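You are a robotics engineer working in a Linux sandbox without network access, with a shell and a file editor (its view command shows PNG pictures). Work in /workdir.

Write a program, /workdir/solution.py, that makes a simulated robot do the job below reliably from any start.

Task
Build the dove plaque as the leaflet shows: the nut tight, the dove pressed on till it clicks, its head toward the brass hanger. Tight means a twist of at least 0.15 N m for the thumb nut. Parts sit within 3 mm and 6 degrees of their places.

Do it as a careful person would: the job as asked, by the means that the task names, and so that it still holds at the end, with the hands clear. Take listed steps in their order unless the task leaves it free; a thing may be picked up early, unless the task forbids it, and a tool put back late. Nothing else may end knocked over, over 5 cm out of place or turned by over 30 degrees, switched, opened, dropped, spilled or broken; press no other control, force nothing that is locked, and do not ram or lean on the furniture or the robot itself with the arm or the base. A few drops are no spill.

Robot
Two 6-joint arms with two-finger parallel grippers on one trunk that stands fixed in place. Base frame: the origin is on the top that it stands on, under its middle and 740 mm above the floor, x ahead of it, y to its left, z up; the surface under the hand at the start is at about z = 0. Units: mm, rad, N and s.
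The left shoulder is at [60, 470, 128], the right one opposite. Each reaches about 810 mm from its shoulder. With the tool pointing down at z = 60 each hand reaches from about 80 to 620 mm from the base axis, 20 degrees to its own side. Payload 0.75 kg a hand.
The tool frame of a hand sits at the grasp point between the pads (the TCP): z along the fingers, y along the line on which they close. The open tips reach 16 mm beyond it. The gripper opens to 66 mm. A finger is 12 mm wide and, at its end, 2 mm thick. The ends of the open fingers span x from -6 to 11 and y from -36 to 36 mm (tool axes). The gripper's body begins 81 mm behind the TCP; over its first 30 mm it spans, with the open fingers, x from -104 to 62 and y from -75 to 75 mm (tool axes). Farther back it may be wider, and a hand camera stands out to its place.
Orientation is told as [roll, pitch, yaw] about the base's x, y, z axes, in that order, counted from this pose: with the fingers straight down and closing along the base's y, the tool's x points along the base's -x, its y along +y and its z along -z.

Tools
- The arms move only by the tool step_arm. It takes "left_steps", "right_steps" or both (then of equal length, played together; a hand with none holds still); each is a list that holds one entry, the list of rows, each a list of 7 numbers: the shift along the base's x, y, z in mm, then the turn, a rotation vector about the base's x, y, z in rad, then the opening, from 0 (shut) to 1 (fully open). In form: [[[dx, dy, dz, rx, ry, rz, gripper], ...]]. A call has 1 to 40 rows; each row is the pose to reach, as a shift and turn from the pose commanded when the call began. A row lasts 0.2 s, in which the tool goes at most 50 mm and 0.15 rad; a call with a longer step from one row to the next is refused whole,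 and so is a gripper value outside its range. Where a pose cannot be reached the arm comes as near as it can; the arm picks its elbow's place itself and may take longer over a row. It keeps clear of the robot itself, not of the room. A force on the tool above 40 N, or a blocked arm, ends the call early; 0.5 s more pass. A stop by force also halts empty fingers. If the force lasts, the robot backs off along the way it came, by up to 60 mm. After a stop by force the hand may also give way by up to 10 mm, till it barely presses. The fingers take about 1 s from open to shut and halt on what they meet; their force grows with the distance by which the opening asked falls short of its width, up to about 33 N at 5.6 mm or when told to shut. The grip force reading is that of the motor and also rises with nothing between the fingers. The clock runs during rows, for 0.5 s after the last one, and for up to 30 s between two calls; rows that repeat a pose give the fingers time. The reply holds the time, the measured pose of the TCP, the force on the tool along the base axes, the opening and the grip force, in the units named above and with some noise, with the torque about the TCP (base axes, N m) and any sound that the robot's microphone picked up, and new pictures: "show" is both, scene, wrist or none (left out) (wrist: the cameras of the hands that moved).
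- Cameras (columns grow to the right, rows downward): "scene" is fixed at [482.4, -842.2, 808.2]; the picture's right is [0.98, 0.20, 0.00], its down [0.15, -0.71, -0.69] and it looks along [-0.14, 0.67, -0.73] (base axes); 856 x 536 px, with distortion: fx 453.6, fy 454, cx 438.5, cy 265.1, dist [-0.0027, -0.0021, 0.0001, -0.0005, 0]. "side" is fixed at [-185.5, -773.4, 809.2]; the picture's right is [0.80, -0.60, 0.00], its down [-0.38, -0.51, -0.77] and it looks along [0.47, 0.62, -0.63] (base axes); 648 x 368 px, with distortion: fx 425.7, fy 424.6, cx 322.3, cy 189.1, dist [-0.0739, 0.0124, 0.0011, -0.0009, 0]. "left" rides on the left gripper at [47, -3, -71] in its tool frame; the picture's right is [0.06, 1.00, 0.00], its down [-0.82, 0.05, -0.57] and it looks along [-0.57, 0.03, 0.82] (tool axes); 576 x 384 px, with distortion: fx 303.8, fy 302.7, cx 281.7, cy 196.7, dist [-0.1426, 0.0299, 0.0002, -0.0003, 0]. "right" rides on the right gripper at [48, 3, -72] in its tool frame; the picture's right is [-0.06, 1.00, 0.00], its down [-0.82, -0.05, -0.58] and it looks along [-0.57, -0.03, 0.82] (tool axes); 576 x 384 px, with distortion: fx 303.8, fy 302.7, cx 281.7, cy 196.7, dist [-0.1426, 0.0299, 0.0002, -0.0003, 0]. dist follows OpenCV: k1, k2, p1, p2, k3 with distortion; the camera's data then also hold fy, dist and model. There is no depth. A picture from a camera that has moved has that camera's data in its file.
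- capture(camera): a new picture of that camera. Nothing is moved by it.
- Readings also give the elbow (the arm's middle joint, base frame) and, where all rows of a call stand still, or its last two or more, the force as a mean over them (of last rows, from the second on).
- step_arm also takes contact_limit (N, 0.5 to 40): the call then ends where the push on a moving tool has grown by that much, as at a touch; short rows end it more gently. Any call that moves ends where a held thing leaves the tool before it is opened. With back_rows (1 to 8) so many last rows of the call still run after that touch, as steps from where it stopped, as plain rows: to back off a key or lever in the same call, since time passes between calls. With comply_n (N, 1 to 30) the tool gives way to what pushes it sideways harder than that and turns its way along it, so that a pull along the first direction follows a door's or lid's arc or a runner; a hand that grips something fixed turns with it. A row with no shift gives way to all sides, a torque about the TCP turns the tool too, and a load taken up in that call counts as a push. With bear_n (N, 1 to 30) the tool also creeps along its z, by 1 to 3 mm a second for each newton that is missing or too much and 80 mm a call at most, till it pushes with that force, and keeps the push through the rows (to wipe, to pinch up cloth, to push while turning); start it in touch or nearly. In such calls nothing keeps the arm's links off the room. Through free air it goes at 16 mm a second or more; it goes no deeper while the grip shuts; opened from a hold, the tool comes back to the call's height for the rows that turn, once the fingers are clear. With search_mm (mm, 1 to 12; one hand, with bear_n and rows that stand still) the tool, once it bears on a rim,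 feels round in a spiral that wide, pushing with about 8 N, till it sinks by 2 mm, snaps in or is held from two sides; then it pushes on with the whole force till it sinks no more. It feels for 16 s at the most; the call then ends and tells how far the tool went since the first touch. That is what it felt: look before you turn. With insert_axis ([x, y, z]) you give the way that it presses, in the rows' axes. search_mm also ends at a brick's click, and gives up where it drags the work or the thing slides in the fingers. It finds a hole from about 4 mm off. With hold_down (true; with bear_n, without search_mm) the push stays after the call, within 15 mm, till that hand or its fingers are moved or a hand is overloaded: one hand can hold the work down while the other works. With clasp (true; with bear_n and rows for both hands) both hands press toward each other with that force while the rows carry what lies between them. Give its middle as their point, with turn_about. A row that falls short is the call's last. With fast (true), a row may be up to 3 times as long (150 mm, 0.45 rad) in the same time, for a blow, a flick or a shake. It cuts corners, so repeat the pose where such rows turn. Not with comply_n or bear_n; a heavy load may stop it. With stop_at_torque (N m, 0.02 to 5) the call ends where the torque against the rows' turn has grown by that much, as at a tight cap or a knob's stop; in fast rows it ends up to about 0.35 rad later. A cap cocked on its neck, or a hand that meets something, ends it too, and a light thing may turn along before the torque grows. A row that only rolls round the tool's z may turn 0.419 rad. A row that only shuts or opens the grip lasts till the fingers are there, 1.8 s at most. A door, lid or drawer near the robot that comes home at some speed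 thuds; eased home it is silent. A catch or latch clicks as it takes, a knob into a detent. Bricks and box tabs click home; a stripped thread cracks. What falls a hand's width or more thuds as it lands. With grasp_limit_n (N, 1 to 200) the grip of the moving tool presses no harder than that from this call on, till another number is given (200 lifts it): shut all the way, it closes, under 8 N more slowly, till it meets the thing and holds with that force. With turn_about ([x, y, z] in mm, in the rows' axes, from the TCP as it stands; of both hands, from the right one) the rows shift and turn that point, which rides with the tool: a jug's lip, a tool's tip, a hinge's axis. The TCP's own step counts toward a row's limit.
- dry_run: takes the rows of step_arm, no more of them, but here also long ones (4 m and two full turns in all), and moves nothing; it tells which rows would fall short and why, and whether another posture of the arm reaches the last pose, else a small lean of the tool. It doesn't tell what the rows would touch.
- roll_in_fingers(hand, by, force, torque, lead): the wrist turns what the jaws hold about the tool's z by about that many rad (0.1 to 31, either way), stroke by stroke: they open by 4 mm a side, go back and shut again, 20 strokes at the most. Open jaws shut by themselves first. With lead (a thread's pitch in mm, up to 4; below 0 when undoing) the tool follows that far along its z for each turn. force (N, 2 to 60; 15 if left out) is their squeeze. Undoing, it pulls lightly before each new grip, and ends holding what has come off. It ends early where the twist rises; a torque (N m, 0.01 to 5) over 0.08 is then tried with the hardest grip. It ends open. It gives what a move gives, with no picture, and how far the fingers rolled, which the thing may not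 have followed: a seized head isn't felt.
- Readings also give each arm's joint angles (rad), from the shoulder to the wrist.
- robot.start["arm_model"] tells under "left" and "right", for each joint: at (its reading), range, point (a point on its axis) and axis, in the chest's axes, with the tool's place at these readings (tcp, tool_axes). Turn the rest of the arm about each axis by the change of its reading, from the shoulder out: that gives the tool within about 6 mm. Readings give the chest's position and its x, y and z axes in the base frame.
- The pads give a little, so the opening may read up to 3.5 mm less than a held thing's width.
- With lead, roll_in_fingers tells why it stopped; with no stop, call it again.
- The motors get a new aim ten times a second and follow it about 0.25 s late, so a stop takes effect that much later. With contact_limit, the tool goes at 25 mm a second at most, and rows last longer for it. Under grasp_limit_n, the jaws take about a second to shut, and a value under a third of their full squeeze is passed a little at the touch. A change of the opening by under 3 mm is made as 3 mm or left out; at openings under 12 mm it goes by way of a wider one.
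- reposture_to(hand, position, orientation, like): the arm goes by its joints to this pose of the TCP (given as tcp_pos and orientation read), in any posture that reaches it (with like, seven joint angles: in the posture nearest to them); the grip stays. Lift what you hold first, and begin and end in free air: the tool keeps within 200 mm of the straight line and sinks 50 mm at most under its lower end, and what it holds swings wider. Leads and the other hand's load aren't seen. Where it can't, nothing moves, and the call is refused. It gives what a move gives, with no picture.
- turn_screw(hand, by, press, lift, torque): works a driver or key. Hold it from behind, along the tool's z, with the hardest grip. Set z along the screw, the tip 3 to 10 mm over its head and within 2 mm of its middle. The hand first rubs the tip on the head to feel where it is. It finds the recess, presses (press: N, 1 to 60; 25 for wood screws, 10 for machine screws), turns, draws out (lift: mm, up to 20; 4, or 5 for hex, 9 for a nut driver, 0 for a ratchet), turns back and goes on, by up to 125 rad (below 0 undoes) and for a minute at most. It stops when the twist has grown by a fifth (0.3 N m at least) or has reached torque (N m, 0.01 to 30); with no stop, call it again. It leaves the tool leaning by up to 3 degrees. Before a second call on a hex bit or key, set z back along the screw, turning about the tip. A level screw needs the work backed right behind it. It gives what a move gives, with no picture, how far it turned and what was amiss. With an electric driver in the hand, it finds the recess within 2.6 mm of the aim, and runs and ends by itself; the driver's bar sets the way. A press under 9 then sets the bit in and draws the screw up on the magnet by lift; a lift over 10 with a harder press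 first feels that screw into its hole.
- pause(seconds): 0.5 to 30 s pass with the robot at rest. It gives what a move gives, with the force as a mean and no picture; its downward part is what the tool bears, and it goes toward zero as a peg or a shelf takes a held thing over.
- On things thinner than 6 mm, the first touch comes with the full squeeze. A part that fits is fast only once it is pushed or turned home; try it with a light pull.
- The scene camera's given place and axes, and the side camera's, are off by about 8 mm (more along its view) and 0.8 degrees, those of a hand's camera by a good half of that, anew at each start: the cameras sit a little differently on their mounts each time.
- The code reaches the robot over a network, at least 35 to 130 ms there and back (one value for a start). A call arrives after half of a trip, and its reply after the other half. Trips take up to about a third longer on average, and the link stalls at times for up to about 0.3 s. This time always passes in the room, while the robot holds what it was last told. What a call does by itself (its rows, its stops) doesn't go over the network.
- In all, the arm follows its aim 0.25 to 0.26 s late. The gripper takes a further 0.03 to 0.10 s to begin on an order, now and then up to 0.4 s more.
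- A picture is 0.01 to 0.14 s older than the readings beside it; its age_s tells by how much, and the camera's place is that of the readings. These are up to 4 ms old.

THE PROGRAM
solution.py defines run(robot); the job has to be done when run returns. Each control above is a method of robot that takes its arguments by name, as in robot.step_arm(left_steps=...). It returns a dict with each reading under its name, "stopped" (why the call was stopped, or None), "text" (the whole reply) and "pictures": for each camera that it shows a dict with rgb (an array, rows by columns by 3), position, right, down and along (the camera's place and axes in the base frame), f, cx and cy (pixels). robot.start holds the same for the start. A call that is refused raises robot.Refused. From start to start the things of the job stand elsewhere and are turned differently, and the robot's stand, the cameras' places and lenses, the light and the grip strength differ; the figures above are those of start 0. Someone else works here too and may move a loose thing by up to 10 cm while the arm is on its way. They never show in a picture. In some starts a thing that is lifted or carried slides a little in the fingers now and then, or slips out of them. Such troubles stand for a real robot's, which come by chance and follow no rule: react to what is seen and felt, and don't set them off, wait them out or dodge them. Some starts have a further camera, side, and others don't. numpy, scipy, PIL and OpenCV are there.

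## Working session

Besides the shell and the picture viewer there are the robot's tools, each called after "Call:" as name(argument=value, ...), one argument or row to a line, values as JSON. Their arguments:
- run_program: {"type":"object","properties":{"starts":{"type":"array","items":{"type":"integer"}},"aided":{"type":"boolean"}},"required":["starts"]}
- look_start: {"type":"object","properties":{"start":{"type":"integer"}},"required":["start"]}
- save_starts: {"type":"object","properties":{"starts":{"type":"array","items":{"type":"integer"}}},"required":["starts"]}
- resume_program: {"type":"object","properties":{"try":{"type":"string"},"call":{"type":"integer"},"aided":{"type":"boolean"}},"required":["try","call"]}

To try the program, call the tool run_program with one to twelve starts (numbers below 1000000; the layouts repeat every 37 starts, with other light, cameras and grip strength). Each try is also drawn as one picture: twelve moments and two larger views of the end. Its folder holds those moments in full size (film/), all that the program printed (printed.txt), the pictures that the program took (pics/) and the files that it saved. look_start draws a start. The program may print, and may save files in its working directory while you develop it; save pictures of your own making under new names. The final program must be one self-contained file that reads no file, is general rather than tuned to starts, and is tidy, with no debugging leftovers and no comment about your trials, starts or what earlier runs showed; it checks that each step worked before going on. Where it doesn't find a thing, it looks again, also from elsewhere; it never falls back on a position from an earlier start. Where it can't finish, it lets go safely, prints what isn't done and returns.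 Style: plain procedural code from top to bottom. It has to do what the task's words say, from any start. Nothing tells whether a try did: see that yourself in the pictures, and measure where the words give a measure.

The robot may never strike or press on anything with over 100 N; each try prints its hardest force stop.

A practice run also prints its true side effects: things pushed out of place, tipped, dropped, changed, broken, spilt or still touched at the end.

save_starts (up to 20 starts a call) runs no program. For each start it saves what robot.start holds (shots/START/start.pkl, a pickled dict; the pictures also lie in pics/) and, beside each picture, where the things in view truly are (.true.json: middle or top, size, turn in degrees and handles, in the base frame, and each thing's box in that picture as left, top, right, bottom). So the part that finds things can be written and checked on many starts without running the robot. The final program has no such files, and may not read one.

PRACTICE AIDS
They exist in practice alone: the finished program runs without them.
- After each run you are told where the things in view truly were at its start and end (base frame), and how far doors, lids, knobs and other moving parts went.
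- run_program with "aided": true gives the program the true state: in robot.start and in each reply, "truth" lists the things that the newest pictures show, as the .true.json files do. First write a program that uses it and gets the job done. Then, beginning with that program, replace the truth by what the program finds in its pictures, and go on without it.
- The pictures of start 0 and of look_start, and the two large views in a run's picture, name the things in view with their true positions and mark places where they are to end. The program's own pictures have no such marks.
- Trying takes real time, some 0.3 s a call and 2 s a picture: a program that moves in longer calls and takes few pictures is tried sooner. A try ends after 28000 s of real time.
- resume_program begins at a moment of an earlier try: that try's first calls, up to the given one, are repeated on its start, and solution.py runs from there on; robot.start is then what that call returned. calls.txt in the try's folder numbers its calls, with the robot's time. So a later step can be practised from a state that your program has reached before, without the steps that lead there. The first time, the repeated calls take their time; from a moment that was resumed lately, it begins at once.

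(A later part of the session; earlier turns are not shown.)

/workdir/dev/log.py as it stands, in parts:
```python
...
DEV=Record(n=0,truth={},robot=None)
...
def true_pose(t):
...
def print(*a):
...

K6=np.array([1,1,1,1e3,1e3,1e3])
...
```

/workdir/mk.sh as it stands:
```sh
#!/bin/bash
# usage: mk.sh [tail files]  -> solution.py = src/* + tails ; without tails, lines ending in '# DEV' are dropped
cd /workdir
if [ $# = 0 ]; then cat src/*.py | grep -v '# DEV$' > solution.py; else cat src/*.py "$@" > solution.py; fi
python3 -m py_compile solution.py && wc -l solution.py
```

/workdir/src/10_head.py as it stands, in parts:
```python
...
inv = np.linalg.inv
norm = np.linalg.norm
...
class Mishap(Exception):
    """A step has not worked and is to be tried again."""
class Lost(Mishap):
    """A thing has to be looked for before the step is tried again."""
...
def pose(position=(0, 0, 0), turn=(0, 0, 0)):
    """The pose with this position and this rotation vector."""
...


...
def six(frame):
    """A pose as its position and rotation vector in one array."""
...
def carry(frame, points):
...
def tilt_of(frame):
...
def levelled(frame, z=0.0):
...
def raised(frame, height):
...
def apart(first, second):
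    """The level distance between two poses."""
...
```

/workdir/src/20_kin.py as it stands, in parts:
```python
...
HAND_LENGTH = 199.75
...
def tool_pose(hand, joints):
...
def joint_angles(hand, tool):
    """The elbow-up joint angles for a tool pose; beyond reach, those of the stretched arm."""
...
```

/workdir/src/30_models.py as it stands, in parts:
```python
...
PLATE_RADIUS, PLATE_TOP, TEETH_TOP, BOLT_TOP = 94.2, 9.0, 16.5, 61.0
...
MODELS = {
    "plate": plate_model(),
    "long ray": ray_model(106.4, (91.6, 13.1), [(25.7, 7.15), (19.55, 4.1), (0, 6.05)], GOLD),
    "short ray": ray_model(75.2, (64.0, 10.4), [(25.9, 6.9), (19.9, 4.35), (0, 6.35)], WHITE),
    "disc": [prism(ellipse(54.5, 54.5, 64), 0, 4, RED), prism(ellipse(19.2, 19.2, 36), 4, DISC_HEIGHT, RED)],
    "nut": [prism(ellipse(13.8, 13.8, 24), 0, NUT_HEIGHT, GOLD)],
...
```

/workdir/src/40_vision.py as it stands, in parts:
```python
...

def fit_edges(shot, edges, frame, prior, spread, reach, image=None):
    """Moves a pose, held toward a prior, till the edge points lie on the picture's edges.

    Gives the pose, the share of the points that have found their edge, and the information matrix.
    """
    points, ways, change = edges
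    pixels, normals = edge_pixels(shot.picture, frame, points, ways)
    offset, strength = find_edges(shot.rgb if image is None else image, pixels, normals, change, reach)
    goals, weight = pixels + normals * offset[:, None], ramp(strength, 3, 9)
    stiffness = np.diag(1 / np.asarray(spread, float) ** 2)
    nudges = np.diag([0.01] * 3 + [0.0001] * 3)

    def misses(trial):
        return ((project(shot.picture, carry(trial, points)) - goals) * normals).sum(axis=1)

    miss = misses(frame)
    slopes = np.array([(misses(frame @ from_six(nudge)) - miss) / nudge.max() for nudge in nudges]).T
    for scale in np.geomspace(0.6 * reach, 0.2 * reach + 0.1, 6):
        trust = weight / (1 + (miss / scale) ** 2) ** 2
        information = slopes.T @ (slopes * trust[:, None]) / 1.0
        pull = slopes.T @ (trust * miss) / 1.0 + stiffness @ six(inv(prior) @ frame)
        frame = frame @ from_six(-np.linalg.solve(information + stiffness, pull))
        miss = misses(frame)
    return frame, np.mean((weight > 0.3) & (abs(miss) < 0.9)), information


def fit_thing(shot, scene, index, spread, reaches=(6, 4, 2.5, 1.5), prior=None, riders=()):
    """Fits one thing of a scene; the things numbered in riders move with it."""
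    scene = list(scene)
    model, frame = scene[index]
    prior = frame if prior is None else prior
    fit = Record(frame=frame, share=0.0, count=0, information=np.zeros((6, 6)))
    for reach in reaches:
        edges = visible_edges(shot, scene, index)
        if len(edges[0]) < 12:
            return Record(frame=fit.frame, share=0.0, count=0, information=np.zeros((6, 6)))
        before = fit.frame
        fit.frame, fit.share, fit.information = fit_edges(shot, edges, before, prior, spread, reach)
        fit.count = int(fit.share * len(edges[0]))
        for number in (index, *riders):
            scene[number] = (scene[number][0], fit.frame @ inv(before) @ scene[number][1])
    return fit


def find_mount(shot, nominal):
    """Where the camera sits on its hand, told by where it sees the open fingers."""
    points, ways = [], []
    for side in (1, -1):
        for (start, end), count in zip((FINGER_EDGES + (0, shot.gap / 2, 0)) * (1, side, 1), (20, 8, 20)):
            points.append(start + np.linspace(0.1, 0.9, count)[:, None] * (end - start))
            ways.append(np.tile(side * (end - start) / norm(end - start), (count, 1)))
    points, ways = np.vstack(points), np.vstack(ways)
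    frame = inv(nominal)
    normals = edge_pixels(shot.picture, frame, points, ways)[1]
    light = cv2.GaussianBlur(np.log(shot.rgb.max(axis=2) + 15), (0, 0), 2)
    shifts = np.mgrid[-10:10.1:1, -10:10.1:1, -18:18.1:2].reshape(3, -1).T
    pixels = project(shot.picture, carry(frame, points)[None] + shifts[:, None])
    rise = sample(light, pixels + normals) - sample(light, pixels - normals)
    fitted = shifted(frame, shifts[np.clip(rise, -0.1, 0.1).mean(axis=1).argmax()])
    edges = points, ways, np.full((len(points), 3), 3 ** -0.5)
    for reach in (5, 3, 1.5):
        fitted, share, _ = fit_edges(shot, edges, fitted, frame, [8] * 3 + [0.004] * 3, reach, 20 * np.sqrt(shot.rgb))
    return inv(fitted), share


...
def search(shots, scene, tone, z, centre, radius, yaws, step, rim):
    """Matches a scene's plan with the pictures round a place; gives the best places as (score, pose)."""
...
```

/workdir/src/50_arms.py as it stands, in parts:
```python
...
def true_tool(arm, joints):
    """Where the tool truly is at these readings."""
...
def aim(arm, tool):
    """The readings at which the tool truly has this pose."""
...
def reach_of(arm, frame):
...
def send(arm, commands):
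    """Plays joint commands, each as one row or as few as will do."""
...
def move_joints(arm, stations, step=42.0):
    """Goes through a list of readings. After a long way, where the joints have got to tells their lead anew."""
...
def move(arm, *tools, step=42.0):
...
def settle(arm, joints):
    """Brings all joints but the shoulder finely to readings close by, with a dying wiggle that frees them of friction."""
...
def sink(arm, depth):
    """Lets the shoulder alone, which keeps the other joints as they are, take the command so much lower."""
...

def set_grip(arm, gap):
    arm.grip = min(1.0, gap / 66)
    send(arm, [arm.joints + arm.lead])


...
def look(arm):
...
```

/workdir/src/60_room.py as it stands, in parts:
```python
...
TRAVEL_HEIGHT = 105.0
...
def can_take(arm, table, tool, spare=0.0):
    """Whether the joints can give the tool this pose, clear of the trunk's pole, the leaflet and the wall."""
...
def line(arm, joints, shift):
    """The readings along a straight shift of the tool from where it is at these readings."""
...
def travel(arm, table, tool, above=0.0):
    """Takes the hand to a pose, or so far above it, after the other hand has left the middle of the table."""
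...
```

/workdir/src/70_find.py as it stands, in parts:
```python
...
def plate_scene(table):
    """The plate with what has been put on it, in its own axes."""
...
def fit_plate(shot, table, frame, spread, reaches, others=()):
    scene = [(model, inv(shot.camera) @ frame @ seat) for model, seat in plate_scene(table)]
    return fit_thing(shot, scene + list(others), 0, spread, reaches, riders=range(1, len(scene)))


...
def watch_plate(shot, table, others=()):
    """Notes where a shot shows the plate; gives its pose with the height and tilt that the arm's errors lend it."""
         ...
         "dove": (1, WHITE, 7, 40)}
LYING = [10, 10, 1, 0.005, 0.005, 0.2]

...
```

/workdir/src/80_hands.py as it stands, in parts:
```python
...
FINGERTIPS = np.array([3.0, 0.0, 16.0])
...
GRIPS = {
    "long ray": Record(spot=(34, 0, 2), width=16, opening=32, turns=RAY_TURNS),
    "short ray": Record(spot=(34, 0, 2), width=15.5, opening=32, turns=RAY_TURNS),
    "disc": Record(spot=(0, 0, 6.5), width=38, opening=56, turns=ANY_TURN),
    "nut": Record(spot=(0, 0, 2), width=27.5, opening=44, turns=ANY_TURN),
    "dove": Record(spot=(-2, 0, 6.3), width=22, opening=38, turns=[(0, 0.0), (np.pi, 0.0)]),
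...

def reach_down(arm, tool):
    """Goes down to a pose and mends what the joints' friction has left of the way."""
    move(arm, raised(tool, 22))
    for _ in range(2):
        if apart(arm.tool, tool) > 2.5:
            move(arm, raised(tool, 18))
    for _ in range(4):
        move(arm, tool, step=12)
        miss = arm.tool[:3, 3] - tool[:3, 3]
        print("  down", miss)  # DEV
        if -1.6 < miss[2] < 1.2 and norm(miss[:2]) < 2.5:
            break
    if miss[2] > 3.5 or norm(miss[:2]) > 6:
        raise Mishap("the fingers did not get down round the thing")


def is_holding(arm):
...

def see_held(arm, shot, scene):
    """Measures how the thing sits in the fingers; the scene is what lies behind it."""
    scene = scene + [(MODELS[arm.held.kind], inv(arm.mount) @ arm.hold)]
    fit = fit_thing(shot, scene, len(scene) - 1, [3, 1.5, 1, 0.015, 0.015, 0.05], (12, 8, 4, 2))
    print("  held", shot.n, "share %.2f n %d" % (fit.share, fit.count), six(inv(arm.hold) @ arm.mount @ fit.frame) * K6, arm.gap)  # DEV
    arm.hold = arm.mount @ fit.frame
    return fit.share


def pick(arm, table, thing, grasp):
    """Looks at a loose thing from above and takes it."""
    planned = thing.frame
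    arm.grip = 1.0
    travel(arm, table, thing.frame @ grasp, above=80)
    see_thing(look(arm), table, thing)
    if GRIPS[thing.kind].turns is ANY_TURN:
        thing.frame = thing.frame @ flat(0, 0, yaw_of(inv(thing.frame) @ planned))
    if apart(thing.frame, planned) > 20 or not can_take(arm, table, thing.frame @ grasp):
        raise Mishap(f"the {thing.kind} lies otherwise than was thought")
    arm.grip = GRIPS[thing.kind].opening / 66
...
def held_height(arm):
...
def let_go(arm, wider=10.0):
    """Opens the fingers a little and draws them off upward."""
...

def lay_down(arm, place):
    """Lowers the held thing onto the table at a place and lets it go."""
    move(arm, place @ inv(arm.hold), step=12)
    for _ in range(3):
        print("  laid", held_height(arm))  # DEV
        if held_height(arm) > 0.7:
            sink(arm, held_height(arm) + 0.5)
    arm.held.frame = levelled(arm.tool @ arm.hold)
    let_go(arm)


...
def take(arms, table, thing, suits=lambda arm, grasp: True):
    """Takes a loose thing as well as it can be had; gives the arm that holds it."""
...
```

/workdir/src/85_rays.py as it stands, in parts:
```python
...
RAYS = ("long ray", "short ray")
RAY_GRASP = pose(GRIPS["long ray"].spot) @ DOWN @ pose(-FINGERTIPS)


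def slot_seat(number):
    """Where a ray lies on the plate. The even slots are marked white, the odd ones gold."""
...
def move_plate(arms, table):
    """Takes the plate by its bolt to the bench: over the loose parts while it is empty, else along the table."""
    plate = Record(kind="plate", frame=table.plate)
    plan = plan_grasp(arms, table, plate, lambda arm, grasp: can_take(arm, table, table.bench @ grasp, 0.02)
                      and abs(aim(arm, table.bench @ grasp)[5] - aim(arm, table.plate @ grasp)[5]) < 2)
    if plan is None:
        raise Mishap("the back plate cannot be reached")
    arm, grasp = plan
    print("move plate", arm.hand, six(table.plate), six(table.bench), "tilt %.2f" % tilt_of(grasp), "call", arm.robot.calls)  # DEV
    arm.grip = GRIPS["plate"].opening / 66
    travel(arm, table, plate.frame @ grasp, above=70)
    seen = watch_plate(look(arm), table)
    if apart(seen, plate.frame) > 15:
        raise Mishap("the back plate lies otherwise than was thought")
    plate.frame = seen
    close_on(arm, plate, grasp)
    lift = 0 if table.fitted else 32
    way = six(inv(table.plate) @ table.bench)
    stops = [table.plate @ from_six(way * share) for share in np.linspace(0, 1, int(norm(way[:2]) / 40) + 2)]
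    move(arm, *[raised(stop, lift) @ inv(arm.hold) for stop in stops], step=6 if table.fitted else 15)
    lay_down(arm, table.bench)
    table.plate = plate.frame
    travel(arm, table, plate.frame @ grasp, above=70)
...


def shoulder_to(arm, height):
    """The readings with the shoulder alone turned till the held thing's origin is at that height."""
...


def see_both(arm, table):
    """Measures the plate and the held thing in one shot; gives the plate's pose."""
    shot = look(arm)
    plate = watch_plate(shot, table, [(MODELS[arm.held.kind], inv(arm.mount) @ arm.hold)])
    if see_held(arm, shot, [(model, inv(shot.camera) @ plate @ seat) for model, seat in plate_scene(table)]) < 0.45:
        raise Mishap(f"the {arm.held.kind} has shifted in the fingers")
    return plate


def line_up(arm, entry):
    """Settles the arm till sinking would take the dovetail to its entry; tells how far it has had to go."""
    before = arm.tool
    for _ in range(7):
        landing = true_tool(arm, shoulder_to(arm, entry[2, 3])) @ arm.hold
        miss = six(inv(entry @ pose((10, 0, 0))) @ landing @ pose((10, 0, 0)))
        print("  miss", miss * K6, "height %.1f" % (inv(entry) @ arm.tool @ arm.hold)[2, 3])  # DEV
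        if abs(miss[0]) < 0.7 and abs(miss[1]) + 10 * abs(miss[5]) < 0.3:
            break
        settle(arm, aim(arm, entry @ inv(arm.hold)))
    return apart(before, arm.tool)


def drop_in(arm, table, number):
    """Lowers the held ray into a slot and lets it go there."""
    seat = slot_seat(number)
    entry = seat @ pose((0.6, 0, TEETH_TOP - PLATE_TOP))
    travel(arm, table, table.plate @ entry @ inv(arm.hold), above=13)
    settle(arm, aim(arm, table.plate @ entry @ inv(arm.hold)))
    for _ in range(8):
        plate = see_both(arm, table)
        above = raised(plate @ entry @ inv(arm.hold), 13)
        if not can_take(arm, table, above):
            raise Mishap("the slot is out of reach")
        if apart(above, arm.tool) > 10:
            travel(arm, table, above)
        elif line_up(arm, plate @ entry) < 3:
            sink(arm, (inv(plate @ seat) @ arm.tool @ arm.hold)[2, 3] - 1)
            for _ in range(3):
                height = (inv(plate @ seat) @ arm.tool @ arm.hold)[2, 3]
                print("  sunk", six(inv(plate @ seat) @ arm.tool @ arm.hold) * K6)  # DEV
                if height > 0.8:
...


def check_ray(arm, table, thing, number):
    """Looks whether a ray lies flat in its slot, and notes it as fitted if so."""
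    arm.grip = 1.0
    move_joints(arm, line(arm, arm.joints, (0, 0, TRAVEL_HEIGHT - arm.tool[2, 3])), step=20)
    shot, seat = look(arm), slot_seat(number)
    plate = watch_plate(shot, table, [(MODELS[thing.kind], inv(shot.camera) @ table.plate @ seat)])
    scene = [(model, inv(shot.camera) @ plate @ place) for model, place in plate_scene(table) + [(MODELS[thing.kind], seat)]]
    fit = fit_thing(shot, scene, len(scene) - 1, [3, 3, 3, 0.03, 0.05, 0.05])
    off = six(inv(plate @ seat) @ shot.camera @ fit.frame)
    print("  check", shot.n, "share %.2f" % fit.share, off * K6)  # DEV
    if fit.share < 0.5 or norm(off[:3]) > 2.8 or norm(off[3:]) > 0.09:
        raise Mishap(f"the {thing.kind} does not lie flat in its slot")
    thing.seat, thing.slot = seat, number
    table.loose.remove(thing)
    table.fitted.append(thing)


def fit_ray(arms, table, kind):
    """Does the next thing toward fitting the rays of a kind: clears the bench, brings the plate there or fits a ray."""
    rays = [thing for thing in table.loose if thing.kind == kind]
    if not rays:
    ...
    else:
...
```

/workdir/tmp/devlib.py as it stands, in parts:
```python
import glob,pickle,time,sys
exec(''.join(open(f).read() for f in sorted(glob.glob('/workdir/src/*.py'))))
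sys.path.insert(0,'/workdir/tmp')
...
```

```bash
cd /workdir && cat > tmp/ed.py <<'E'
import re,glob
def sub(name,new):
    """replace the top-level def `name` (wherever it is) by new text"""
    for f in sorted(glob.glob('/workdir/src/*.py')):
        s=open(f).read();m=re.search(r'^def '+name+r'\(.*?(?=^\S|\Z)',s,re.S|re.M)
        if m:
            tail=re.search(r'\n*\Z',m.group(0)).group(0)
            open(f,'w').write(s[:m.start()]+(new.strip('\n')+tail if new else '')+s[m.end():]);return
    raise Exception('no '+name)
def rep(a,b,n=1):
    fs=[f for f in sorted(glob.glob('/workdir/src/*.py')) if a in open(f).read()]
    c=sum(open(f).read().count(a) for f in fs)
    assert c==n or (n==0 and c),(a,c)
    for f in fs: s=open(f).read();open(f,'w').write(s.replace(a,b))
E
python3 - <<'E'
exec(open('/workdir/tmp/ed.py').read())
rep('''def fit_edges(shot, edges, frame, prior, spread, reach, image=None):''','''def leash(spread, pivot=(0, 0, 0)):
    """The information matrix of a pose that may be off by these shifts and turns about a pivot."""
    lever = np.eye(6)
    lever[:3, 3:] = np.cross(pivot, np.eye(3))
    return lever.T @ np.diag(1 / np.asarray(spread, float) ** 2) @ lever


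def fit_edges(shot, edges, frame, prior, stiffness, reach, image=None):''')
rep('''    stiffness = np.diag(1 / np.asarray(spread, float) ** 2)
''','')
rep(' / 1.0','',2)
rep('def fit_thing(shot, scene, index, spread,','def fit_thing(shot, scene, index, stiffness,')
rep('before, prior, spread, reach)','before, prior, stiffness, reach)')
rep('frame, [8] * 3 + [0.004] * 3, reach','frame, leash([8] * 3 + [0.004] * 3), reach')
rep('0, spread, reaches, riders','0, leash(spread), reaches, riders')
rep('LYING = [10, 10, 1, 0.005, 0.005, 0.2]','LYING = leash([10, 10, 1, 0.005, 0.005, 0.2])')
sub('set_grip','''
def lower(arm, depth, more=3.0):
    """Sinks the tool so far, the command by so much more at most; tells how much of the way is left."""
    goal = arm.tool[2, 3] - depth
    if depth > 0.5:
        sink(arm, depth)
    for _ in range(round(more / 1.5)):
        if arm.tool[2, 3] > goal + 0.8:
            sink(arm, 1.5)
    return arm.tool[2, 3] - goal


def turn_wrist(arm, turns):
    """Lets the wrist alone turn the command through these rotation vectors in tool axes."""
    wrist = tool_pose(arm.hand, arm.joints + arm.lead) @ pose((0, 0, -HAND_LENGTH))
    send(arm, [joint_angles(arm.hand, wrist @ pose(turn=turn) @ pose((0, 0, HAND_LENGTH))) for turn in turns])


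def set_grip(arm, gap):
    arm.grip = min(1.0, gap / 66)
    send(arm, [arm.joints + arm.lead])
''')
sub('reach_down','''
def shoulder_to(arm, height, point):
    """The tool's pose if the shoulder alone turned till a point in tool axes is at that height."""
    joints = arm.joints.copy()
    for _ in range(3):
        place = true_tool(arm, joints) @ pose(point)
        joints[1] += (place[2, 3] - height) / reach_of(arm, place)
    return true_tool(arm, joints)


def reach_down(arm, tool):
    """Goes down to a pose: straight at first, and after the joints have settled by the shoulder alone."""
    joints = aim(arm, tool)
    move_joints(arm, [joints - (0, 17 / reach_of(arm, tool), 0, 0, 0, 0)])
    for _ in range(3):
        if apart(shoulder_to(arm, tool[2, 3], (0, 0, 0)), tool) > 1.5:
            settle(arm, joints)
    left = lower(arm, arm.tool[2, 3] - tool[2, 3], 6)
    print("  down", arm.tool[:3, 3] - tool[:3, 3])  # DEV
    if left > 2.5 or apart(arm.tool, tool) > 5:
        raise Mishap("the fingers did not get down round the thing")
''')
sub('see_held','''
def see_held(arm, shot, scene):
    """Measures how the thing sits in the fingers; the scene is what lies behind it."""
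    spot = pose(GRIPS[arm.held.kind].spot) @ pose((0, 0, 4))
    stiffness = leash([3, 1, 1, 0.015, 0.06, 0.06], spot[:3, 3])
    slips = [np.eye(4)] + [pose((x, 0, z), (0, pitch, 0)) for x, z in ((0, 0), (4, -1), (-4, -1), (0, -4))
                           for pitch in (0.12, -0.12, 0.26, -0.26)]
    fits = []
    for slip in slips:
        frame = inv(arm.mount) @ arm.hold @ spot @ slip @ inv(spot)
        fits.append(fit_thing(shot, scene + [(MODELS[arm.held.kind], frame)], len(scene), stiffness, (14, 9, 5, 3, 2)))
        if fits[-1].share > 0.75:
            break
    fit = max(fits, key=lambda fit: fit.share)
    print("  held", shot.n, len(fits), "share %.2f n %d" % (fit.share, fit.count), six(inv(arm.hold @ spot) @ arm.mount @ fit.frame @ spot) * K6, arm.gap)  # DEV
    if fit.share < 0.5:
        raise Mishap(f"the {arm.held.kind} has shifted in the fingers")
    arm.hold = arm.mount @ fit.frame
''')
sub('lay_down','''
def lay_down(arm, place):
    """Lowers the held thing onto the table at a place and lets it go."""
    move(arm, raised(place @ inv(arm.hold), 4), step=12)
    lower(arm, held_height(arm), 6)
    arm.held.frame = levelled(arm.tool @ arm.hold)
    let_go(arm)
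''')
s=open('src/85_rays.py').read()
a=s.index('def shoulder_to');b=s.index('def fit_ray')
s=s[:a]+'''def see_both(arm, table):
    """Measures the plate and the held thing in one shot; gives the plate's pose."""
    if not is_holding(arm):
        raise Lost(f"the {arm.held.kind} has slipped out of the fingers")
    shot = look(arm)
    plate = watch_plate(shot, table, [(MODELS[arm.held.kind], inv(arm.mount) @ arm.hold)])
    see_held(arm, shot, [(model, inv(shot.camera) @ plate @ seat) for model, seat in plate_scene(table)])
    return plate


def held_from(arm, goal):
    """How the held thing lies in the axes of a pose that it is to take."""
    return six(inv(goal) @ arm.tool @ arm.hold)


def line_up(arm, entry, slack):
    """Settles the arm till sinking would take the held thing to its entry; tells how far the tool has gone."""
    before = arm.tool
    for _ in range(5):
        miss = six(inv(entry) @ shoulder_to(arm, entry[2, 3], arm.hold[:3, 3]) @ arm.hold)
        print("  miss", miss * K6, "height %.1f" % held_from(arm, entry)[2])  # DEV
        if (abs(miss[:2]) < slack).all() and norm(miss[3:]) < 0.03:
            break
        settle(arm, aim(arm, entry @ inv(arm.hold)))
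    return apart(before, arm.tool)


def enter_slot(arm, table, seat):
    """Dips the held ray's dovetail into its slot, wagging it a little where it lands on the teeth."""
    entry = seat @ pose((0.6, 0, TEETH_TOP - PLATE_TOP), (0, -0.015, 0))
    travel(arm, table, table.plate @ entry @ inv(arm.hold), above=13)
    settle(arm, aim(arm, table.plate @ entry @ inv(arm.hold)))
    for _ in range(8):
        plate = see_both(arm, table)
        above = raised(plate @ entry @ inv(arm.hold), 13)
        if not can_take(arm, table, above) or tilt_of(arm.hold) > 0.25:
            raise Mishap(f"the {arm.held.kind} cannot be put in as it is held")
        if apart(above, arm.tool) > 10:
            travel(arm, table, above)
        elif line_up(arm, plate @ entry, (0.8, 0.6)) < 4:
            if lower(arm, held_from(arm, plate @ entry)[2] + 3.5, 1.5) > 1:
                print("  poked", held_from(arm, plate @ seat) * K6)  # DEV
                turn_wrist(arm, [(0, 0, wag) for wag in (0.03, 0.06, 0, -0.03, -0.06, 0, 0.02, 0)])
            print("  dipped", held_from(arm, plate @ seat) * K6)  # DEV
            if held_from(arm, see_both(arm, table) @ entry)[2] < -1.8:
                return
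            move(arm, raised(plate @ entry @ inv(arm.hold), 11), step=12)
    raise Mishap(f"the {arm.held.kind} did not go into its slot")


def push_home(arm, table, seat):
    """Pushes the held ray against its slot's end and down, since a long ray that lies farther out tips over the rim."""
    plate = table.plate
    for _ in range(3):
        push = (max(held_from(arm, plate @ seat)[0], 0) + 3.5) / HAND_LENGTH
        turn_wrist(arm, [(0, push / 2, 0), (0, push, 0)])
        print("  pushed", held_from(arm, plate @ seat) * K6)  # DEV
        lower(arm, held_from(arm, plate @ seat)[2] - 0.3, 3)
        turn_wrist(arm, [(0, 0.005, 0.01), (0, 0.01, -0.01), (0, 0.012, 0)])
        print("  sunk", held_from(arm, plate @ seat) * K6)  # DEV
        plate = see_both(arm, table)
        off = held_from(arm, plate @ seat)
        print("  home", off * K6)  # DEV
        if off[0] < 0 and off[2] < 1.8:
            break


'''+'''def check_ray(arm, table, thing, number):
    """Looks whether a ray lies flat in its slot, and notes it as fitted if so."""
    arm.grip = 1.0
    move_joints(arm, line(arm, arm.joints, (0, 0, TRAVEL_HEIGHT - arm.tool[2, 3])), step=20)
    shot, seat, model = look(arm), slot_seat(number), MODELS[thing.kind]
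    plate = inv(shot.camera) @ watch_plate(shot, table, [(model, inv(shot.camera) @ table.plate @ seat)])
    scene = [(other, plate @ place) for other, place in plate_scene(table)]
    level, tipped = (fit_thing(shot, scene + [(model, plate @ seat @ tip)], len(scene), leash([2, 1, 0.3, 0.005, 0.005, 0.04]))
                     for tip in (np.eye(4), TIPPED))
    off = six(inv(plate @ seat) @ level.frame)
    print("  CHECK", shot.n, "share %.2f tipped %.2f" % (level.share, tipped.share), off * K6, truth_near(shot.camera @ level.frame))  # DEV
    thing.frame = shot.camera @ max(level, tipped, key=lambda fit: fit.share).frame
    if level.share < max(0.6, tipped.share) or norm(off[:3]) > 2.5:
        raise Mishap(f"the {thing.kind} does not lie flat in its slot")
    thing.seat, thing.slot = seat, number
    table.loose.remove(thing)
    table.fitted.append(thing)


'''+s[b:]
s=s.replace('''        drop_in(arm, table, number)
''','''        enter_slot(arm, table, slot_seat(number))
        push_home(arm, table, slot_seat(number))
        let_go(arm, 8)
''').replace('''pose(-FINGERTIPS)

''','''pose(-FINGERTIPS)
TIPPED = pose((61.5, 0, 0), (0, 0.19, 0)) @ pose((-60.5, 0, 0))

''',1)
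open('src/85_rays.py','w').write(s)
E
cat >> dev/log.py <<'E'
def truth_near(frame,x=40):
    T=DEV.truth
    if not T: return ''
    p=carry(frame,(x,0,0));t=min(T,key=lambda t:norm(np.array(t['centre'])-p));o=f"TRUE {t['name'][:5]} z {t['centre'][2]} tilt {t.get('tilt')}"
    for b in T:
        if b['name']=='back plate': o+=' r %.1f'%norm(np.array(t['centre'][:2])-true_pose(b)[:2,3])
    return o
E
./mk.sh dev/log.py
```

```text
1524 solution.py
```

Call:
run_program(
  starts=[0,1,7],
  aided=true,
)

```text
start 0: the program ran to its end; ended at 1060 s after 621 calls; force stops 1, the hardest at 43 N; side effects: none; picture: runs/016_start0/film.png
truly, at the start (base frame, mm): back plate middle [394.0, 15.0, 31.0], turned -100.0 degrees; long ray middle [169.0, 149.0, 6.0], turned -10.0 degrees; long ray middle [513.0, 484.0, 6.0], turned 20.0 degrees; long ray middle [170.0, 253.0, 6.0], turned -124.0 degrees; long ray middle [392.0, 180.0, 6.0], turned -164.0 degrees; long ray middle [365.0, 297.0, 6.0], turned 161.0 degrees; long ray middle [502.0, 340.0, 6.0], turned -115.0 degrees; short ray middle [336.0, -285.0, 6.0], turned -13.0 degrees; short ray middle [290.0, -160.0, 6.0], turned -61.0 degrees; short ray middle [195.0, -183.0, 6.0], turned -179.0 degrees; short ray middle [301.0, -358.0, 6.0], turned 112.0 degrees; short ray middle [542.0, -207.0, 6.0], turned -98.0 degrees; short ray middle [193.0, -372.0, 6.0], turned -4.0 degrees; clamp disc middle [362.0, -502.0, 9.0], turned -45.0 degrees; thumb nut middle [378.0, -224.0, 6.0], turned -165.0 degrees; wooden dove middle [346.0, 426.0, 9.0], turned -44.0 degrees
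truly, at the end (base frame, mm): back plate middle [279.0, -38.0, 31.0], turned -100.0 degrees; long ray middle [340.0, -5.0, 15.0], turned 20.0 degrees; long ray middle [176.0, -64.0, 15.0], turned -160.0 degrees; long ray middle [325.0, -91.0, 15.0], turned -40.0 degrees; long ray middle [191.0, 23.0, 15.0], turned 139.0 degrees; long ray middle [243.0, -120.0, 15.0], turned -100.0 degrees; long ray middle [271.0, 59.0, 15.0], turned 83.0 degrees; short ray middle [212.0, -89.0, 15.0], turned -130.0 degrees; short ray middle [328.0, -47.0, 15.0], turned -10.0 degrees; short ray middle [187.0, -22.0, 15.0], turned 170.0 degrees; short ray middle [233.0, 33.0, 15.0], turned 110.0 degrees; short ray middle [282.0, -101.0, 15.0], turned -70.0 degrees; short ray middle [304.0, 20.0, 15.0], turned 50.0 degrees; clamp disc middle [362.0, -502.0, 9.0], turned -45.0 degrees; thumb nut middle [378.0, -224.0, 6.0], turned -165.0 degrees; wooden dove middle [346.0, 426.0, 9.0], turned -44.0 degrees

start 1: the program ran to its end; ended at 1232 s after 732 calls; force stops 1, the hardest at 57 N; side effects: none; picture: runs/016_start1/film.png
truly, at the start (base frame, mm): back plate middle [412.0, -43.0, 31.0], turned -80.0 degrees; long ray middle [234.0, 1.0, 6.0], turned 116.0 degrees; long ray middle [183.0, 351.0, 6.0], turned 171.0 degrees; long ray middle [238.0, 162.0, 6.0], turned 179.0 degrees; long ray middle [406.0, 108.0, 6.0], turned 8.0 degrees; long ray middle [405.0, 198.0, 6.0], turned -151.0 degrees; long ray middle [434.0, 286.0, 6.0], turned 18.0 degrees; short ray middle [327.0, -260.0, 6.0], turned -59.0 degrees; short ray middle [424.0, -315.0, 6.0], turned 83.0 degrees; short ray middle [425.0, -228.0, 6.0], turned 173.0 degrees; short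 ray middle [549.0, -257.0, 6.0], turned 54.0 degrees; short ray middle [212.0, -209.0, 6.0], turned 157.0 degrees; short ray middle [262.0, -418.0, 6.0], turned -140.0 degrees; clamp disc middle [558.0, -398.0, 9.0], turned -139.0 degrees; thumb nut middle [592.0, -516.0, 6.0], turned 97.0 degrees; wooden dove middle [406.0, 432.0, 9.0], turned -116.0 degrees
truly, at the end (base frame, mm): back plate middle [226.0, -13.0, 31.0], turned -144.0 degrees; long ray middle [143.0, -49.0, 15.0], turned -142.0 degrees; long ray middle [404.0, -148.0, 6.0], turned 77.0 degrees; long ray middle [284.0, 55.0, 15.0], turned 34.0 degrees; long ray middle [130.0, 43.0, 16.0], turned 165.0 degrees; long ray middle [293.0, -29.0, 15.0], turned -22.0 degrees; long ray middle [185.0, 95.0, 15.0], turned 120.0 degrees; short ray middle [184.0, -61.0, 15.0], turned -113.0 degrees; short ray middle [283.0, 12.0, 15.0], turned 6.0 degrees; short ray middle [241.0, 70.0, 15.0], turned 66.0 degrees; short ray middle [171.0, 62.0, 15.0], turned 127.0 degrees; short ray middle [255.0, -53.0, 15.0], turned -54.0 degrees; short ray middle [142.0, -4.0, 15.0], turned -174.0 degrees; clamp disc middle [558.0, -398.0, 9.0], turned -139.0 degrees; thumb nut middle [592.0, -516.0, 6.0], turned 97.0 degrees; wooden dove middle [406.0, 432.0, 9.0], turned -116.0 degrees

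start 7: the program ran to its end; ended at 896 s after 517 calls; force stops 0; side effects: none; picture: runs/016_start7/film.png
truly, at the start (base frame, mm): back plate middle [432.0, -114.0, 31.0], turned -87.0 degrees; long ray middle [313.0, 90.0, 6.0], turned 55.0 degrees; long ray middle [204.0, 307.0, 6.0], turned 112.0 degrees; long ray middle [310.0, 257.0, 6.0], turned -8.0 degrees; long ray middle [449.0, 57.0, 6.0], turned -111.0 degrees; long ray middle [481.0, 152.0, 6.0], turned 2.0 degrees; long ray middle [380.0, 197.0, 6.0], turned 4.0 degrees; short ray middle [223.0, -229.0, 6.0], turned -137.0 degrees; short ray middle [91.0, -235.0, 6.0], turned 23.0 degrees; short ray middle [490.0, -413.0, 6.0], turned 75.0 degrees; short ray middle [235.0, -8.0, 6.0], turned -83.0 degrees; short ray middle [335.0, -358.0, 6.0], turned 140.0 degrees; short ray middle [639.0, -387.0, 6.0], turned 78.0 degrees; clamp disc middle [370.0, -544.0, 9.0], turned 105.0 degrees; thumb nut middle [413.0, -330.0, 6.0], turned 116.0 degrees; wooden dove middle [487.0, 361.0, 9.0], turned -149.0 degrees
truly, at the end (base frame, mm): back plate middle [266.0, -7.0, 31.0], turned -102.0 degrees; long ray middle [328.0, 24.0, 15.0], turned 17.0 degrees; long ray middle [179.0, 58.0, 16.0], turned 138.0 degrees; long ray middle [226.0, -88.0, 15.0], turned -102.0 degrees; long ray middle [311.0, -60.0, 15.0], turned -40.0 degrees; long ray middle [263.0, 83.0, 15.0], turned 78.0 degrees; long ray middle [161.0, -28.0, 15.0], turned -163.0 degrees; short ray middle [314.0, -18.0, 15.0], turned -12.0 degrees; short ray middle [267.0, -70.0, 15.0], turned -72.0 degrees; short ray middle [222.0, 65.0, 15.0], turned 110.0 degrees; short ray middle [175.0, 14.0, 15.0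], turned 166.0 degrees; short ray middle [197.0, -55.0, 15.0], turned -132.0 degrees; short ray middle [293.0, 50.0, 15.0], turned 48.0 degrees; clamp disc middle [370.0, -544.0, 9.0], turned 105.0 degrees; thumb nut middle [413.0, -330.0, 6.0], turned 116.0 degrees; wooden dove middle [487.0, 361.0, 9.0], turned -149.0 degrees
```

```bash
cd /workdir; for s in 0 1 7; do echo == $s; grep -E "CHECK|MISHAP|STOPPED|move plate|Not done|^ slot" runs/016_start$s/log.txt | cut -c1-170 | sed 's/  */ /g'; done
```

```text
== 0
move plate left [368.16 18.95 0. 0. 0. -0.17] [220. 0. 0. 0. 0. -0.17] tilt 0.00 call 87
 slot 3 reach 434
 CHECK 43 share 1.00 tipped 0.72 [-0.2 0.38 -0.05 -0.17 1.24 1.8 ] TRUE long z 15.0 tilt 0 r 87.4
 slot 5 reach 448
 CHECK 50 share 0.36 tipped 0.82 [ -0.49 0.79 0.01 -0.18 0.07 -53.08] TRUE long z 16.0 tilt 11 r 88.9
MISHAP the long ray does not lie flat in its slot call 179
 slot 9 reach 408
 CHECK 58 share 0.98 tipped 0.68 [-0.63 -0.44 0.04 0.05 -0.65 -1.24] TRUE long z 15.0 tilt 0 r 86.2
 slot 5 reach 451
 CHECK 65 share 0.69 tipped 0.75 [ 1.32 0.78 -0.02 -0.4 0.49 -12.09] TRUE long z 16.0 tilt 6 r 86.9
MISHAP the long ray does not lie flat in its slot call 264
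 slot 11 reach 468
 CHECK 72 share 0.94 tipped 0.50 [-0.52 -0.05 0.16 -0.06 -4.54 -1.35] TRUE long z 15.0 tilt 0 r 87.8
 slot 5 reach 464
 CHECK 86 share 0.96 tipped 0.69 [-0.76 -0.11 -0.1 0.03 2.46 -7.86] TRUE long z 15.0 tilt 0 r 87.6
 slot 7 reach 539
 CHECK 93 share 0.98 tipped 0.71 [-0.52 -0.03 -0.19 -0.18 4.72 5.28] TRUE long z 15.0 tilt 0 r 87.1
 slot 1 reach 546
 CHECK 100 share 1.00 tipped 0.60 [-0.19 -0.13 0.17 0.09 -4.78 -0.53] TRUE long z 15.0 tilt 0 r 87.5
 slot 10 reach 430
 CHECK 105 share 0.97 tipped 0.56 [-0.54 -0.11 0.06 0.01 -1.3 -5.85] TRUE short z 15.0 tilt 0 r 71.2
 slot 4 reach 536
 CHECK 110 share 0.99 tipped 0.66 [-0.61 0.33 0.04 -0.18 -0.89 -1.21] TRUE short z 15.0 tilt 0 r 71.5
 slot 8 reach 410
 CHECK 118 share 0.96 tipped 0.68 [-0.79 -0.28 -0.04 0.1 0.66 4.21] TRUE short z 15.0 tilt 0 r 71.1
 slot 6 reach 469
 CHECK 123 share 0.96 tipped 0.63 [-0.88 -0.17 -0.05 0.05 0.73 -3.24] TRUE short z 15.0 tilt 0 r 71.4
 slot 0 reach 504
 CHECK 128 share 0.96 tipped 0.57 [-0.38 -0.21 0.07 -0.02 -1.59 -1.77] TRUE short z 15.0 tilt 0 r 70.8
 [call 584 step_arm STOPPED: stopped in row 5 (right hand): the force on the tool passed its limit at 43 N (the readings are from after the stop); the commanded pose is 
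MISHAP the right arm was stopped: stopped in row 5 (right hand): the force on the tool passed its limit at 43 N (the readings are from after the stop); the commanded pose
 slot 2 reach 549
 CHECK 136 share 0.97 tipped 0.56 [-0.58 -0.37 0.08 0.06 -1.53 -4.52] TRUE short z 15.0 tilt 0 r 71.5
== 1
move plate right [388.49 -49.29 0. 0. 0. 0.18] [220. 0. 0. 0. 0. -0.17] tilt 0.00 call 82
 slot 7 reach 453
 CHECK 39 share 0.65 tipped 0.93 [ 2.22 0.67 0. -0.19 0.26 -6.44] TRUE long z 16.0 tilt 11 r 89.4
MISHAP the long ray does not lie flat in its slot call 130
 slot 9 reach 433
 CHECK 46 share 0.93 tipped 0.62 [-1.2 -0.07 -0.14 0.05 4.06 4.88] TRUE long z 15.0 tilt 3 r 87.0
 slot 5 reach 431
 CHECK 53 share 1.00 tipped 0.73 [-0.05 -0.1 -0.16 -0.12 3.78 -2.84] TRUE long z 15.0 tilt 0 r 86.6
 slot 3 reach 453
 CHECK 58 share 0.66 tipped 0.92 [-0.31 -0.3 0.01 0.07 -0.23 -2.42] TRUE long z 16.0 tilt 11 r 89.4
MISHAP the long ray does not lie flat in its slot call 231
 slot 3 reach 454
 CHECK 71 share 0.97 tipped 0.68 [-0.18 -0.16 -0.07 0.18 1.81 -3.95] TRUE long z 15.0 tilt 1 r 87.4
 slot 7 reach 526
 CHECK 78 share 0.99 tipped 0.71 [-0.47 -0.13 -0.17 -0.09 3.76 -0.82] TRUE long z 15.0 tilt 0 r 87.4
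 slot 1 reach 531
 CHECK 84 share 0.96 tipped 0.71 [-0.91 -0.02 0.09 -0.06 -1.82 8.55] TRUE long z 15.0 tilt 2 r 88.0
 slot 11 reach 586
MISHAP the back plate is not where it was call 386
move plate right [ 293.4 -153.12 0. 0. 0. 0.19] [210. 0. 0. 0. 0. 0.28] tilt 0.00 call 475
 slot 11 reach 534
 CHECK 136 share 0.97 tipped 0.66 [-0.33 -0.44 0.01 0.28 -0.31 37.34] TRUE long z 15.0 tilt 1 r 88.0
 slot 6 reach 460
 CHECK 141 share 0.98 tipped 0.63 [-0.77 -0.33 0.06 0.1 -1.3 0.34] TRUE short z 15.0 tilt 0 r 70.8
 slot 10 reach 465
 CHECK 146 share 0.95 tipped 0.66 [-0.34 -0.43 0.04 0.08 -0.79 -0.17] TRUE short z 15.0 tilt 0 r 70.8
 slot 4 reach 531
 CHECK 151 share 1.00 tipped 0.70 [-0.72 0.39 0.07 -0.12 -1.56 -6.01] TRUE short z 15.0 tilt 0 r 71.3
 slot 0 reach 533
 CHECK 158 share 0.95 tipped 0.57 [-0.61 0.28 0.12 -0.11 -2.65 -1.6 ] TRUE short z 15.0 tilt 0 r 71.3
 slot 2 reach 560
 [call 633 step_arm STOPPED: stopped in row 4 (right hand): the force on the tool passed its limit at 57 N (the readings are from after the stop); the commanded pose is 
MISHAP the right arm was stopped: stopped in row 4 (right hand): the force on the tool passed its limit at 57 N (the readings are from after the stop); the commanded pose
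 slot 2 reach 560
 CHECK 165 share 1.00 tipped 0.75 [-0.54 0.45 0.07 -0.12 -1.32 -1.75] TRUE short z 15.0 tilt 0 r 71.0
MISHAP a short ray is missing call 664
move plate right [200.65 -7.11 0. 0. 0. 0.26] [210. 0. 0. 0. 0. 0.] tilt 0.00 call 693
 slot 8 reach 420
 CHECK 186 share 0.98 tipped 0.70 [-0.79 -0.44 0.08 0.12 -1.8 -1.77] TRUE short z 15.0 tilt 0 r 71.9
== 7
move plate right [ 410.69 -118.83 0. 0. 0. 0.05] [220. 0. 0. 0. 0. -0.21] tilt 0.00 call 86
 slot 9 reach 558
 CHECK 41 share 0.98 tipped 0.74 [-0.77 -0.41 -0.05 0.1 0.91 1.8 ] TRUE long z 15.0 tilt 0 r 87.0
 slot 3 reach 415
 CHECK 48 share 1.00 tipped 0.72 [-0.54 0.25 0.06 -0.11 -1.76 -0.56] TRUE long z 15.0 tilt 0 r 87.4
 slot 5 reach 424
MISHAP the long ray cannot be put in as it is held call 196
 slot 5 reach 423
 CHECK 62 share 0.98 tipped 0.68 [-0.36 -0.22 -0.13 -0.08 3.19 -0.77] TRUE long z 15.0 tilt 0 r 87.4
 slot 7 reach 503
 CHECK 69 share 1.00 tipped 0.75 [-0.7 -0.29 -0.15 -0.01 3.6 -2.02] TRUE long z 15.0 tilt 0 r 87.2
 slot 1 reach 515
 CHECK 76 share 0.99 tipped 0.76 [-0.21 0.24 0.13 -0.05 -3.71 -0.31] TRUE long z 15.0 tilt 0 r 87.4
 slot 11 reach 570
 CHECK 84 share 0.99 tipped 0.56 [-0.37 -0.31 0.1 0.14 -2.81 26.74] TRUE long z 15.0 tilt 0 r 87.4
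 slot 6 reach 455
 CHECK 91 share 0.99 tipped 0.64 [ -0.5 0.31 0.03 -0.11 -0.72 -36.99] TRUE short z 15.0 tilt 0 r 71.6
 slot 4 reach 572
 CHECK 100 share 0.88 tipped 0.68 [-0.32 -0.28 0.01 0.12 0.1 32.13] TRUE short z 15.0 tilt 0 r 72.0
 slot 8 reach 434
 CHECK 105 share 0.98 tipped 0.67 [-0.53 0.04 -0.03 -0.01 0.37 0.08] TRUE short z 15.0 tilt 0 r 70.8
 slot 10 reach 452
 CHECK 110 share 0.94 tipped 0.75 [-0.69 -0.08 0.02 0.01 -0.78 1.88] TRUE short z 15.0 tilt 0 r 71.2
 slot 0 reach 524
 CHECK 115 share 0.88 tipped 0.65 [-0.35 -0.2 0.09 0.01 -1.71 -4.9 ] TRUE short z 15.0 tilt 0 r 71.0
 slot 2 reach 572
 CHECK 120 share 0.95 tipped 0.59 [-0.65 -0.05 0.07 -0.06 -1.63 3.57] TRUE short z 15.0 tilt 0 r 71.4
```

```bash
cd /workdir && grep -n "" runs/016_start7/log.txt | sed -n 25,110p | cut -c1-150 | sed 's/  */ /g'
```

```text
25: gap 16.4 [ 1.09 0.12 -0.88]
26: slot 9 reach 558
27: plate 35 share 0.95 n 431 [ 0.17 2.86 -1.5 0.58 -2.26 0.32]
28: held 35 1 share 0.93 n 81 [ 1.73 -0.05 -0.72 1.28 7.91 -2.79] 16.4
29: miss [ 4.12 0.01 -0.06 -0.4 8.23 -1.09] height 4.9
30: miss [ 0.94 0.32 -0.01 0.09 -1.88 -1.26] height -7.1
31: miss [ 0.5 0.09 -0.01 -1.79 -1.98 -1.19] height -7.1
32: plate 36 share 0.88 n 404 [ 0.06 2.2 -1.1 2.21 -2.92 -3.43]
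33: held 36 1 share 0.84 n 69 [ 0.25 0.12 0.49 -1.67 29.87 -9.32] 16.4
34: miss [ 2.51 0.5 -0.03 -5.12 28.21 -7.09] height -6.0
35: miss [ 2.66 0.46 -0.04 2.61 -5.65 -1.82] height -8.3
36: miss [ 0.96 0.34 -0.01 -1.51 0.93 -0.26] height -8.0
37: miss [ 1. 0.47 -0.01 0.75 -4.61 -1.69] height -8.3
38: miss [ 0.38 0.05 -0. -1.83 -0.41 -2.01] height -7.5
39: dipped [-0.51 -0.72 -0.06 -8.62 -2.64 -1.93]
40: plate 37 share 0.91 n 419 [-0.27 2.98 -1.12 3.65 -2.52 -3.89]
41: held 37 1 share 0.90 n 75 [ 0.49 0.06 0.37 0.64 30.77 -4.12] 16.4
42: pushed [-1.24 0.23 0.75 -0.95 51.45 0.97]
43: sunk [-4.52 0.08 1.4 -0.54 67.37 -1.77]
44: plate 38 share 0.94 n 419 [-0.39 6.64 -1.08 3.98 -3.4 1.99]
45: held 38 1 share 0.79 n 68 [ -0.19 -0.74 0.13 -1.3 -16.55 14.61] 16.4
46: home [ 1.96 -0.81 2.21 -4.73 46.86 10.8 ]
47: pushed [-2.59 -1.13 3. -4.03 67.79 7.89]
48: sunk [-5.35 -1.77 3.38 -7.76 82.96 9.05]
49: plate 39 share 0.89 n 402 [-0.73 6.81 -0.78 3. -3.4 -0.67]
50: held 39 1 share 0.85 n 73 [ -0.43 0.53 0. 0.82 -61.09 -8.24] 16.4
51: home [ 1.29 -0.22 1.01 -7.01 22.81 1.69]
52: pushed [-1.67 -0.31 1.42 -4.69 40.83 0.74]
53: sunk [-3.17 -0.09 1.71 -2.55 47.79 0.37]
54: plate 40 share 0.91 n 423 [ 0.14 4.04 -1.02 1.7 -4.73 0.33]
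55: held 40 1 share 0.83 n 69 [ 0.04 0. -0.07 0.79 -26.45 0.5 ] 16.4
56: home [ 1.05 -0.24 0.95 -3.07 22.65 0.55]
57: plate 41 share 0.97 n 579 [-0.23 -0.49 -1.22 -2.63 -2.39 1.76]
58: CHECK 41 share 0.98 tipped 0.74 [-0.77 -0.41 -0.05 0.1 0.91 1.8 ] TRUE long z 15.0 tilt 0 r 87.0
59:CK 136 1 t 272.2
60:take long ray left [433.12 146.41 -0.04 -0. 0. 0.03] tilt 0.00 call 136
61: see long ray 42 share 0.98 n 127 [-3.08 0.74 1.32 0.08 -3.63 3.13]
62: down [-0.29 -0.87 0.33]
63: gap 16.1 [-0.47 -0.68 -0.85]
64: slot 3 reach 415
65: plate 43 share 0.96 n 450 [ 1.61 0.66 -0.9 3.48 -5.06 -0.17]
66: held 43 1 share 0.94 n 85 [ -0.88 -0.2 -0.76 2.16 -17.46 10.91] 16.1
67: miss [ -1.16 0.23 0.02 2.69 -13.33 11.85] height 6.9
68: miss [-0.57 -0.98 0.01 -3.44 1.96 -0.85] height 3.7
69: miss [-0.31 -0.74 0. -4.24 4.03 1.41] height 2.4
70: miss [-0.87 -0.3 0.01 -2.59 2.11 1.17] height 3.5
71: miss [-0.21 -1.11 -0. -3.64 0.13 -0.94] height 3.6
72: dipped [ 0.21 -0.48 4.13 0.82 -17.46 1.53]
73: plate 44 share 0.90 n 420 [ 0.43 -0.17 -0.58 0.58 -3.94 1.9 ]
74: held 44 1 share 0.95 n 74 [-0.56 0.05 -0.04 0.39 0.26 -5.04] 16.1
75: pushed [ -0.5 1.35 1.33 3.16 -21.15 -3.14]
76: sunk [-3.48 1.49 0.79 7.46 -7.25 -5.62]
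77: plate 45 share 0.88 n 401 [-0.68 -1.89 -0.64 0.05 -3.14 4.11]
78: held 45 1 share 0.96 n 79 [ 1.44 -0.12 0.15 -8.16 18.43 6.76] 16.1
79: home [-0.26 0.23 2.22 2.5 11.23 -2.91]
80: pushed [-3.95 0.34 3.06 3.42 30.08 0.78]
81: sunk [-6.62 -0.13 1.55 1.68 39.18 -2.64]
82: plate 46 share 0.90 n 406 [ 0.22 -5.94 -0.57 0.64 -3.88 -0.12]
83: held 46 1 share 0.77 n 73 [ 1.61 -0.29 1.2 -5.09 -11.19 5.16] 16.1
84: home [ 1.03 -0.41 2.21 -2.59 28.58 2.74]
85: pushed [-1.94 -0.41 2.76 0.2 43.24 9.27]
86: sunk [-4.07 -0.74 3.16 0.59 54.48 3.7 ]
87: plate 47 share 0.93 n 438 [ 0.64 -4.74 -0.74 2.53 -3.26 2.94]
88: held 47 1 share 0.85 n 79 [-0.18 -0.13 1.14 -4.05 -8.05 6.6 ] 16.1
89: home [ 0.62 -0.58 4.12 -3.81 48.33 7.46]
90: plate 48 share 0.93 n 501 [ 0.22 -0.57 -1.17 1.22 0.81 -2.58]
91: CHECK 48 share 1.00 tipped 0.72 [-0.54 0.25 0.06 -0.11 -1.76 -0.56] TRUE long z 15.0 tilt 0 r 87.4
92:CK 172 2 t 330.0
93:take long ray left [226.69 252.96 0.21 -0. -0. 1.96] tilt 0.00 call 172
94: see long ray 49 share 0.98 n 133 [ 2.48 -0.46 -0.3 0. 0.7 -4.59]
95: down [ 0. -0.21 -0.73]
96: gap 16.1 [-0.2 0.07 -1.43]
97: slot 5 reach 424
98: plate 50 share 0.92 n 371 [-0.4 1.02 -0.92 2.69 -1.3 1.59]
99: held 50 1 share 0.96 n 88 [ 3.11 -0.16 0.05 -1.23 22.3 5.85] 16.1
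100: miss [ 3.21 0.02 -0.05 -2.97 19.05 2.95] height 11.0
101: miss [-0.04 -0.14 0. -2.27 -0.38 -1.46] height 18.3
102: plate 51 share 0.87 n 355 [ 0.05 -0.14 -0.83 3.59 -2.82 -0.95]
103: held 51 1 share 0.98 n 90 [ 0.04 0.01 -0.13 -1.01 -2.33 -0.95] 16.1
104: miss [ 0.06 -0.14 -0. -1.41 -3.07 -1.49] height 18.1
105: poked [ 1. -0.3 4.34 -2.08 -23.29 -1.52]
106: dipped [ 2.32 -0.17 0.52 -7.66 -32.11 -0.78]
107: plate 52 share 0.85 n 312 [ 0.15 0.28 -0.66 3.31 -4.7 -0.69]
108: held 52 2 share 0.82 n 70 [ 2.93 -0.22 -0.14 -4.69 166.97 7.13] 15.7
109: plate 53 share 0.89 n 371 [ 0.21 0.38 -0.58 4.13 -10.12 -0.35]
110: held 53 1 share 0.81 n 69 [ 0.26 0.18 -0.1 -5.49 -0.52 0.06] 15.7
```

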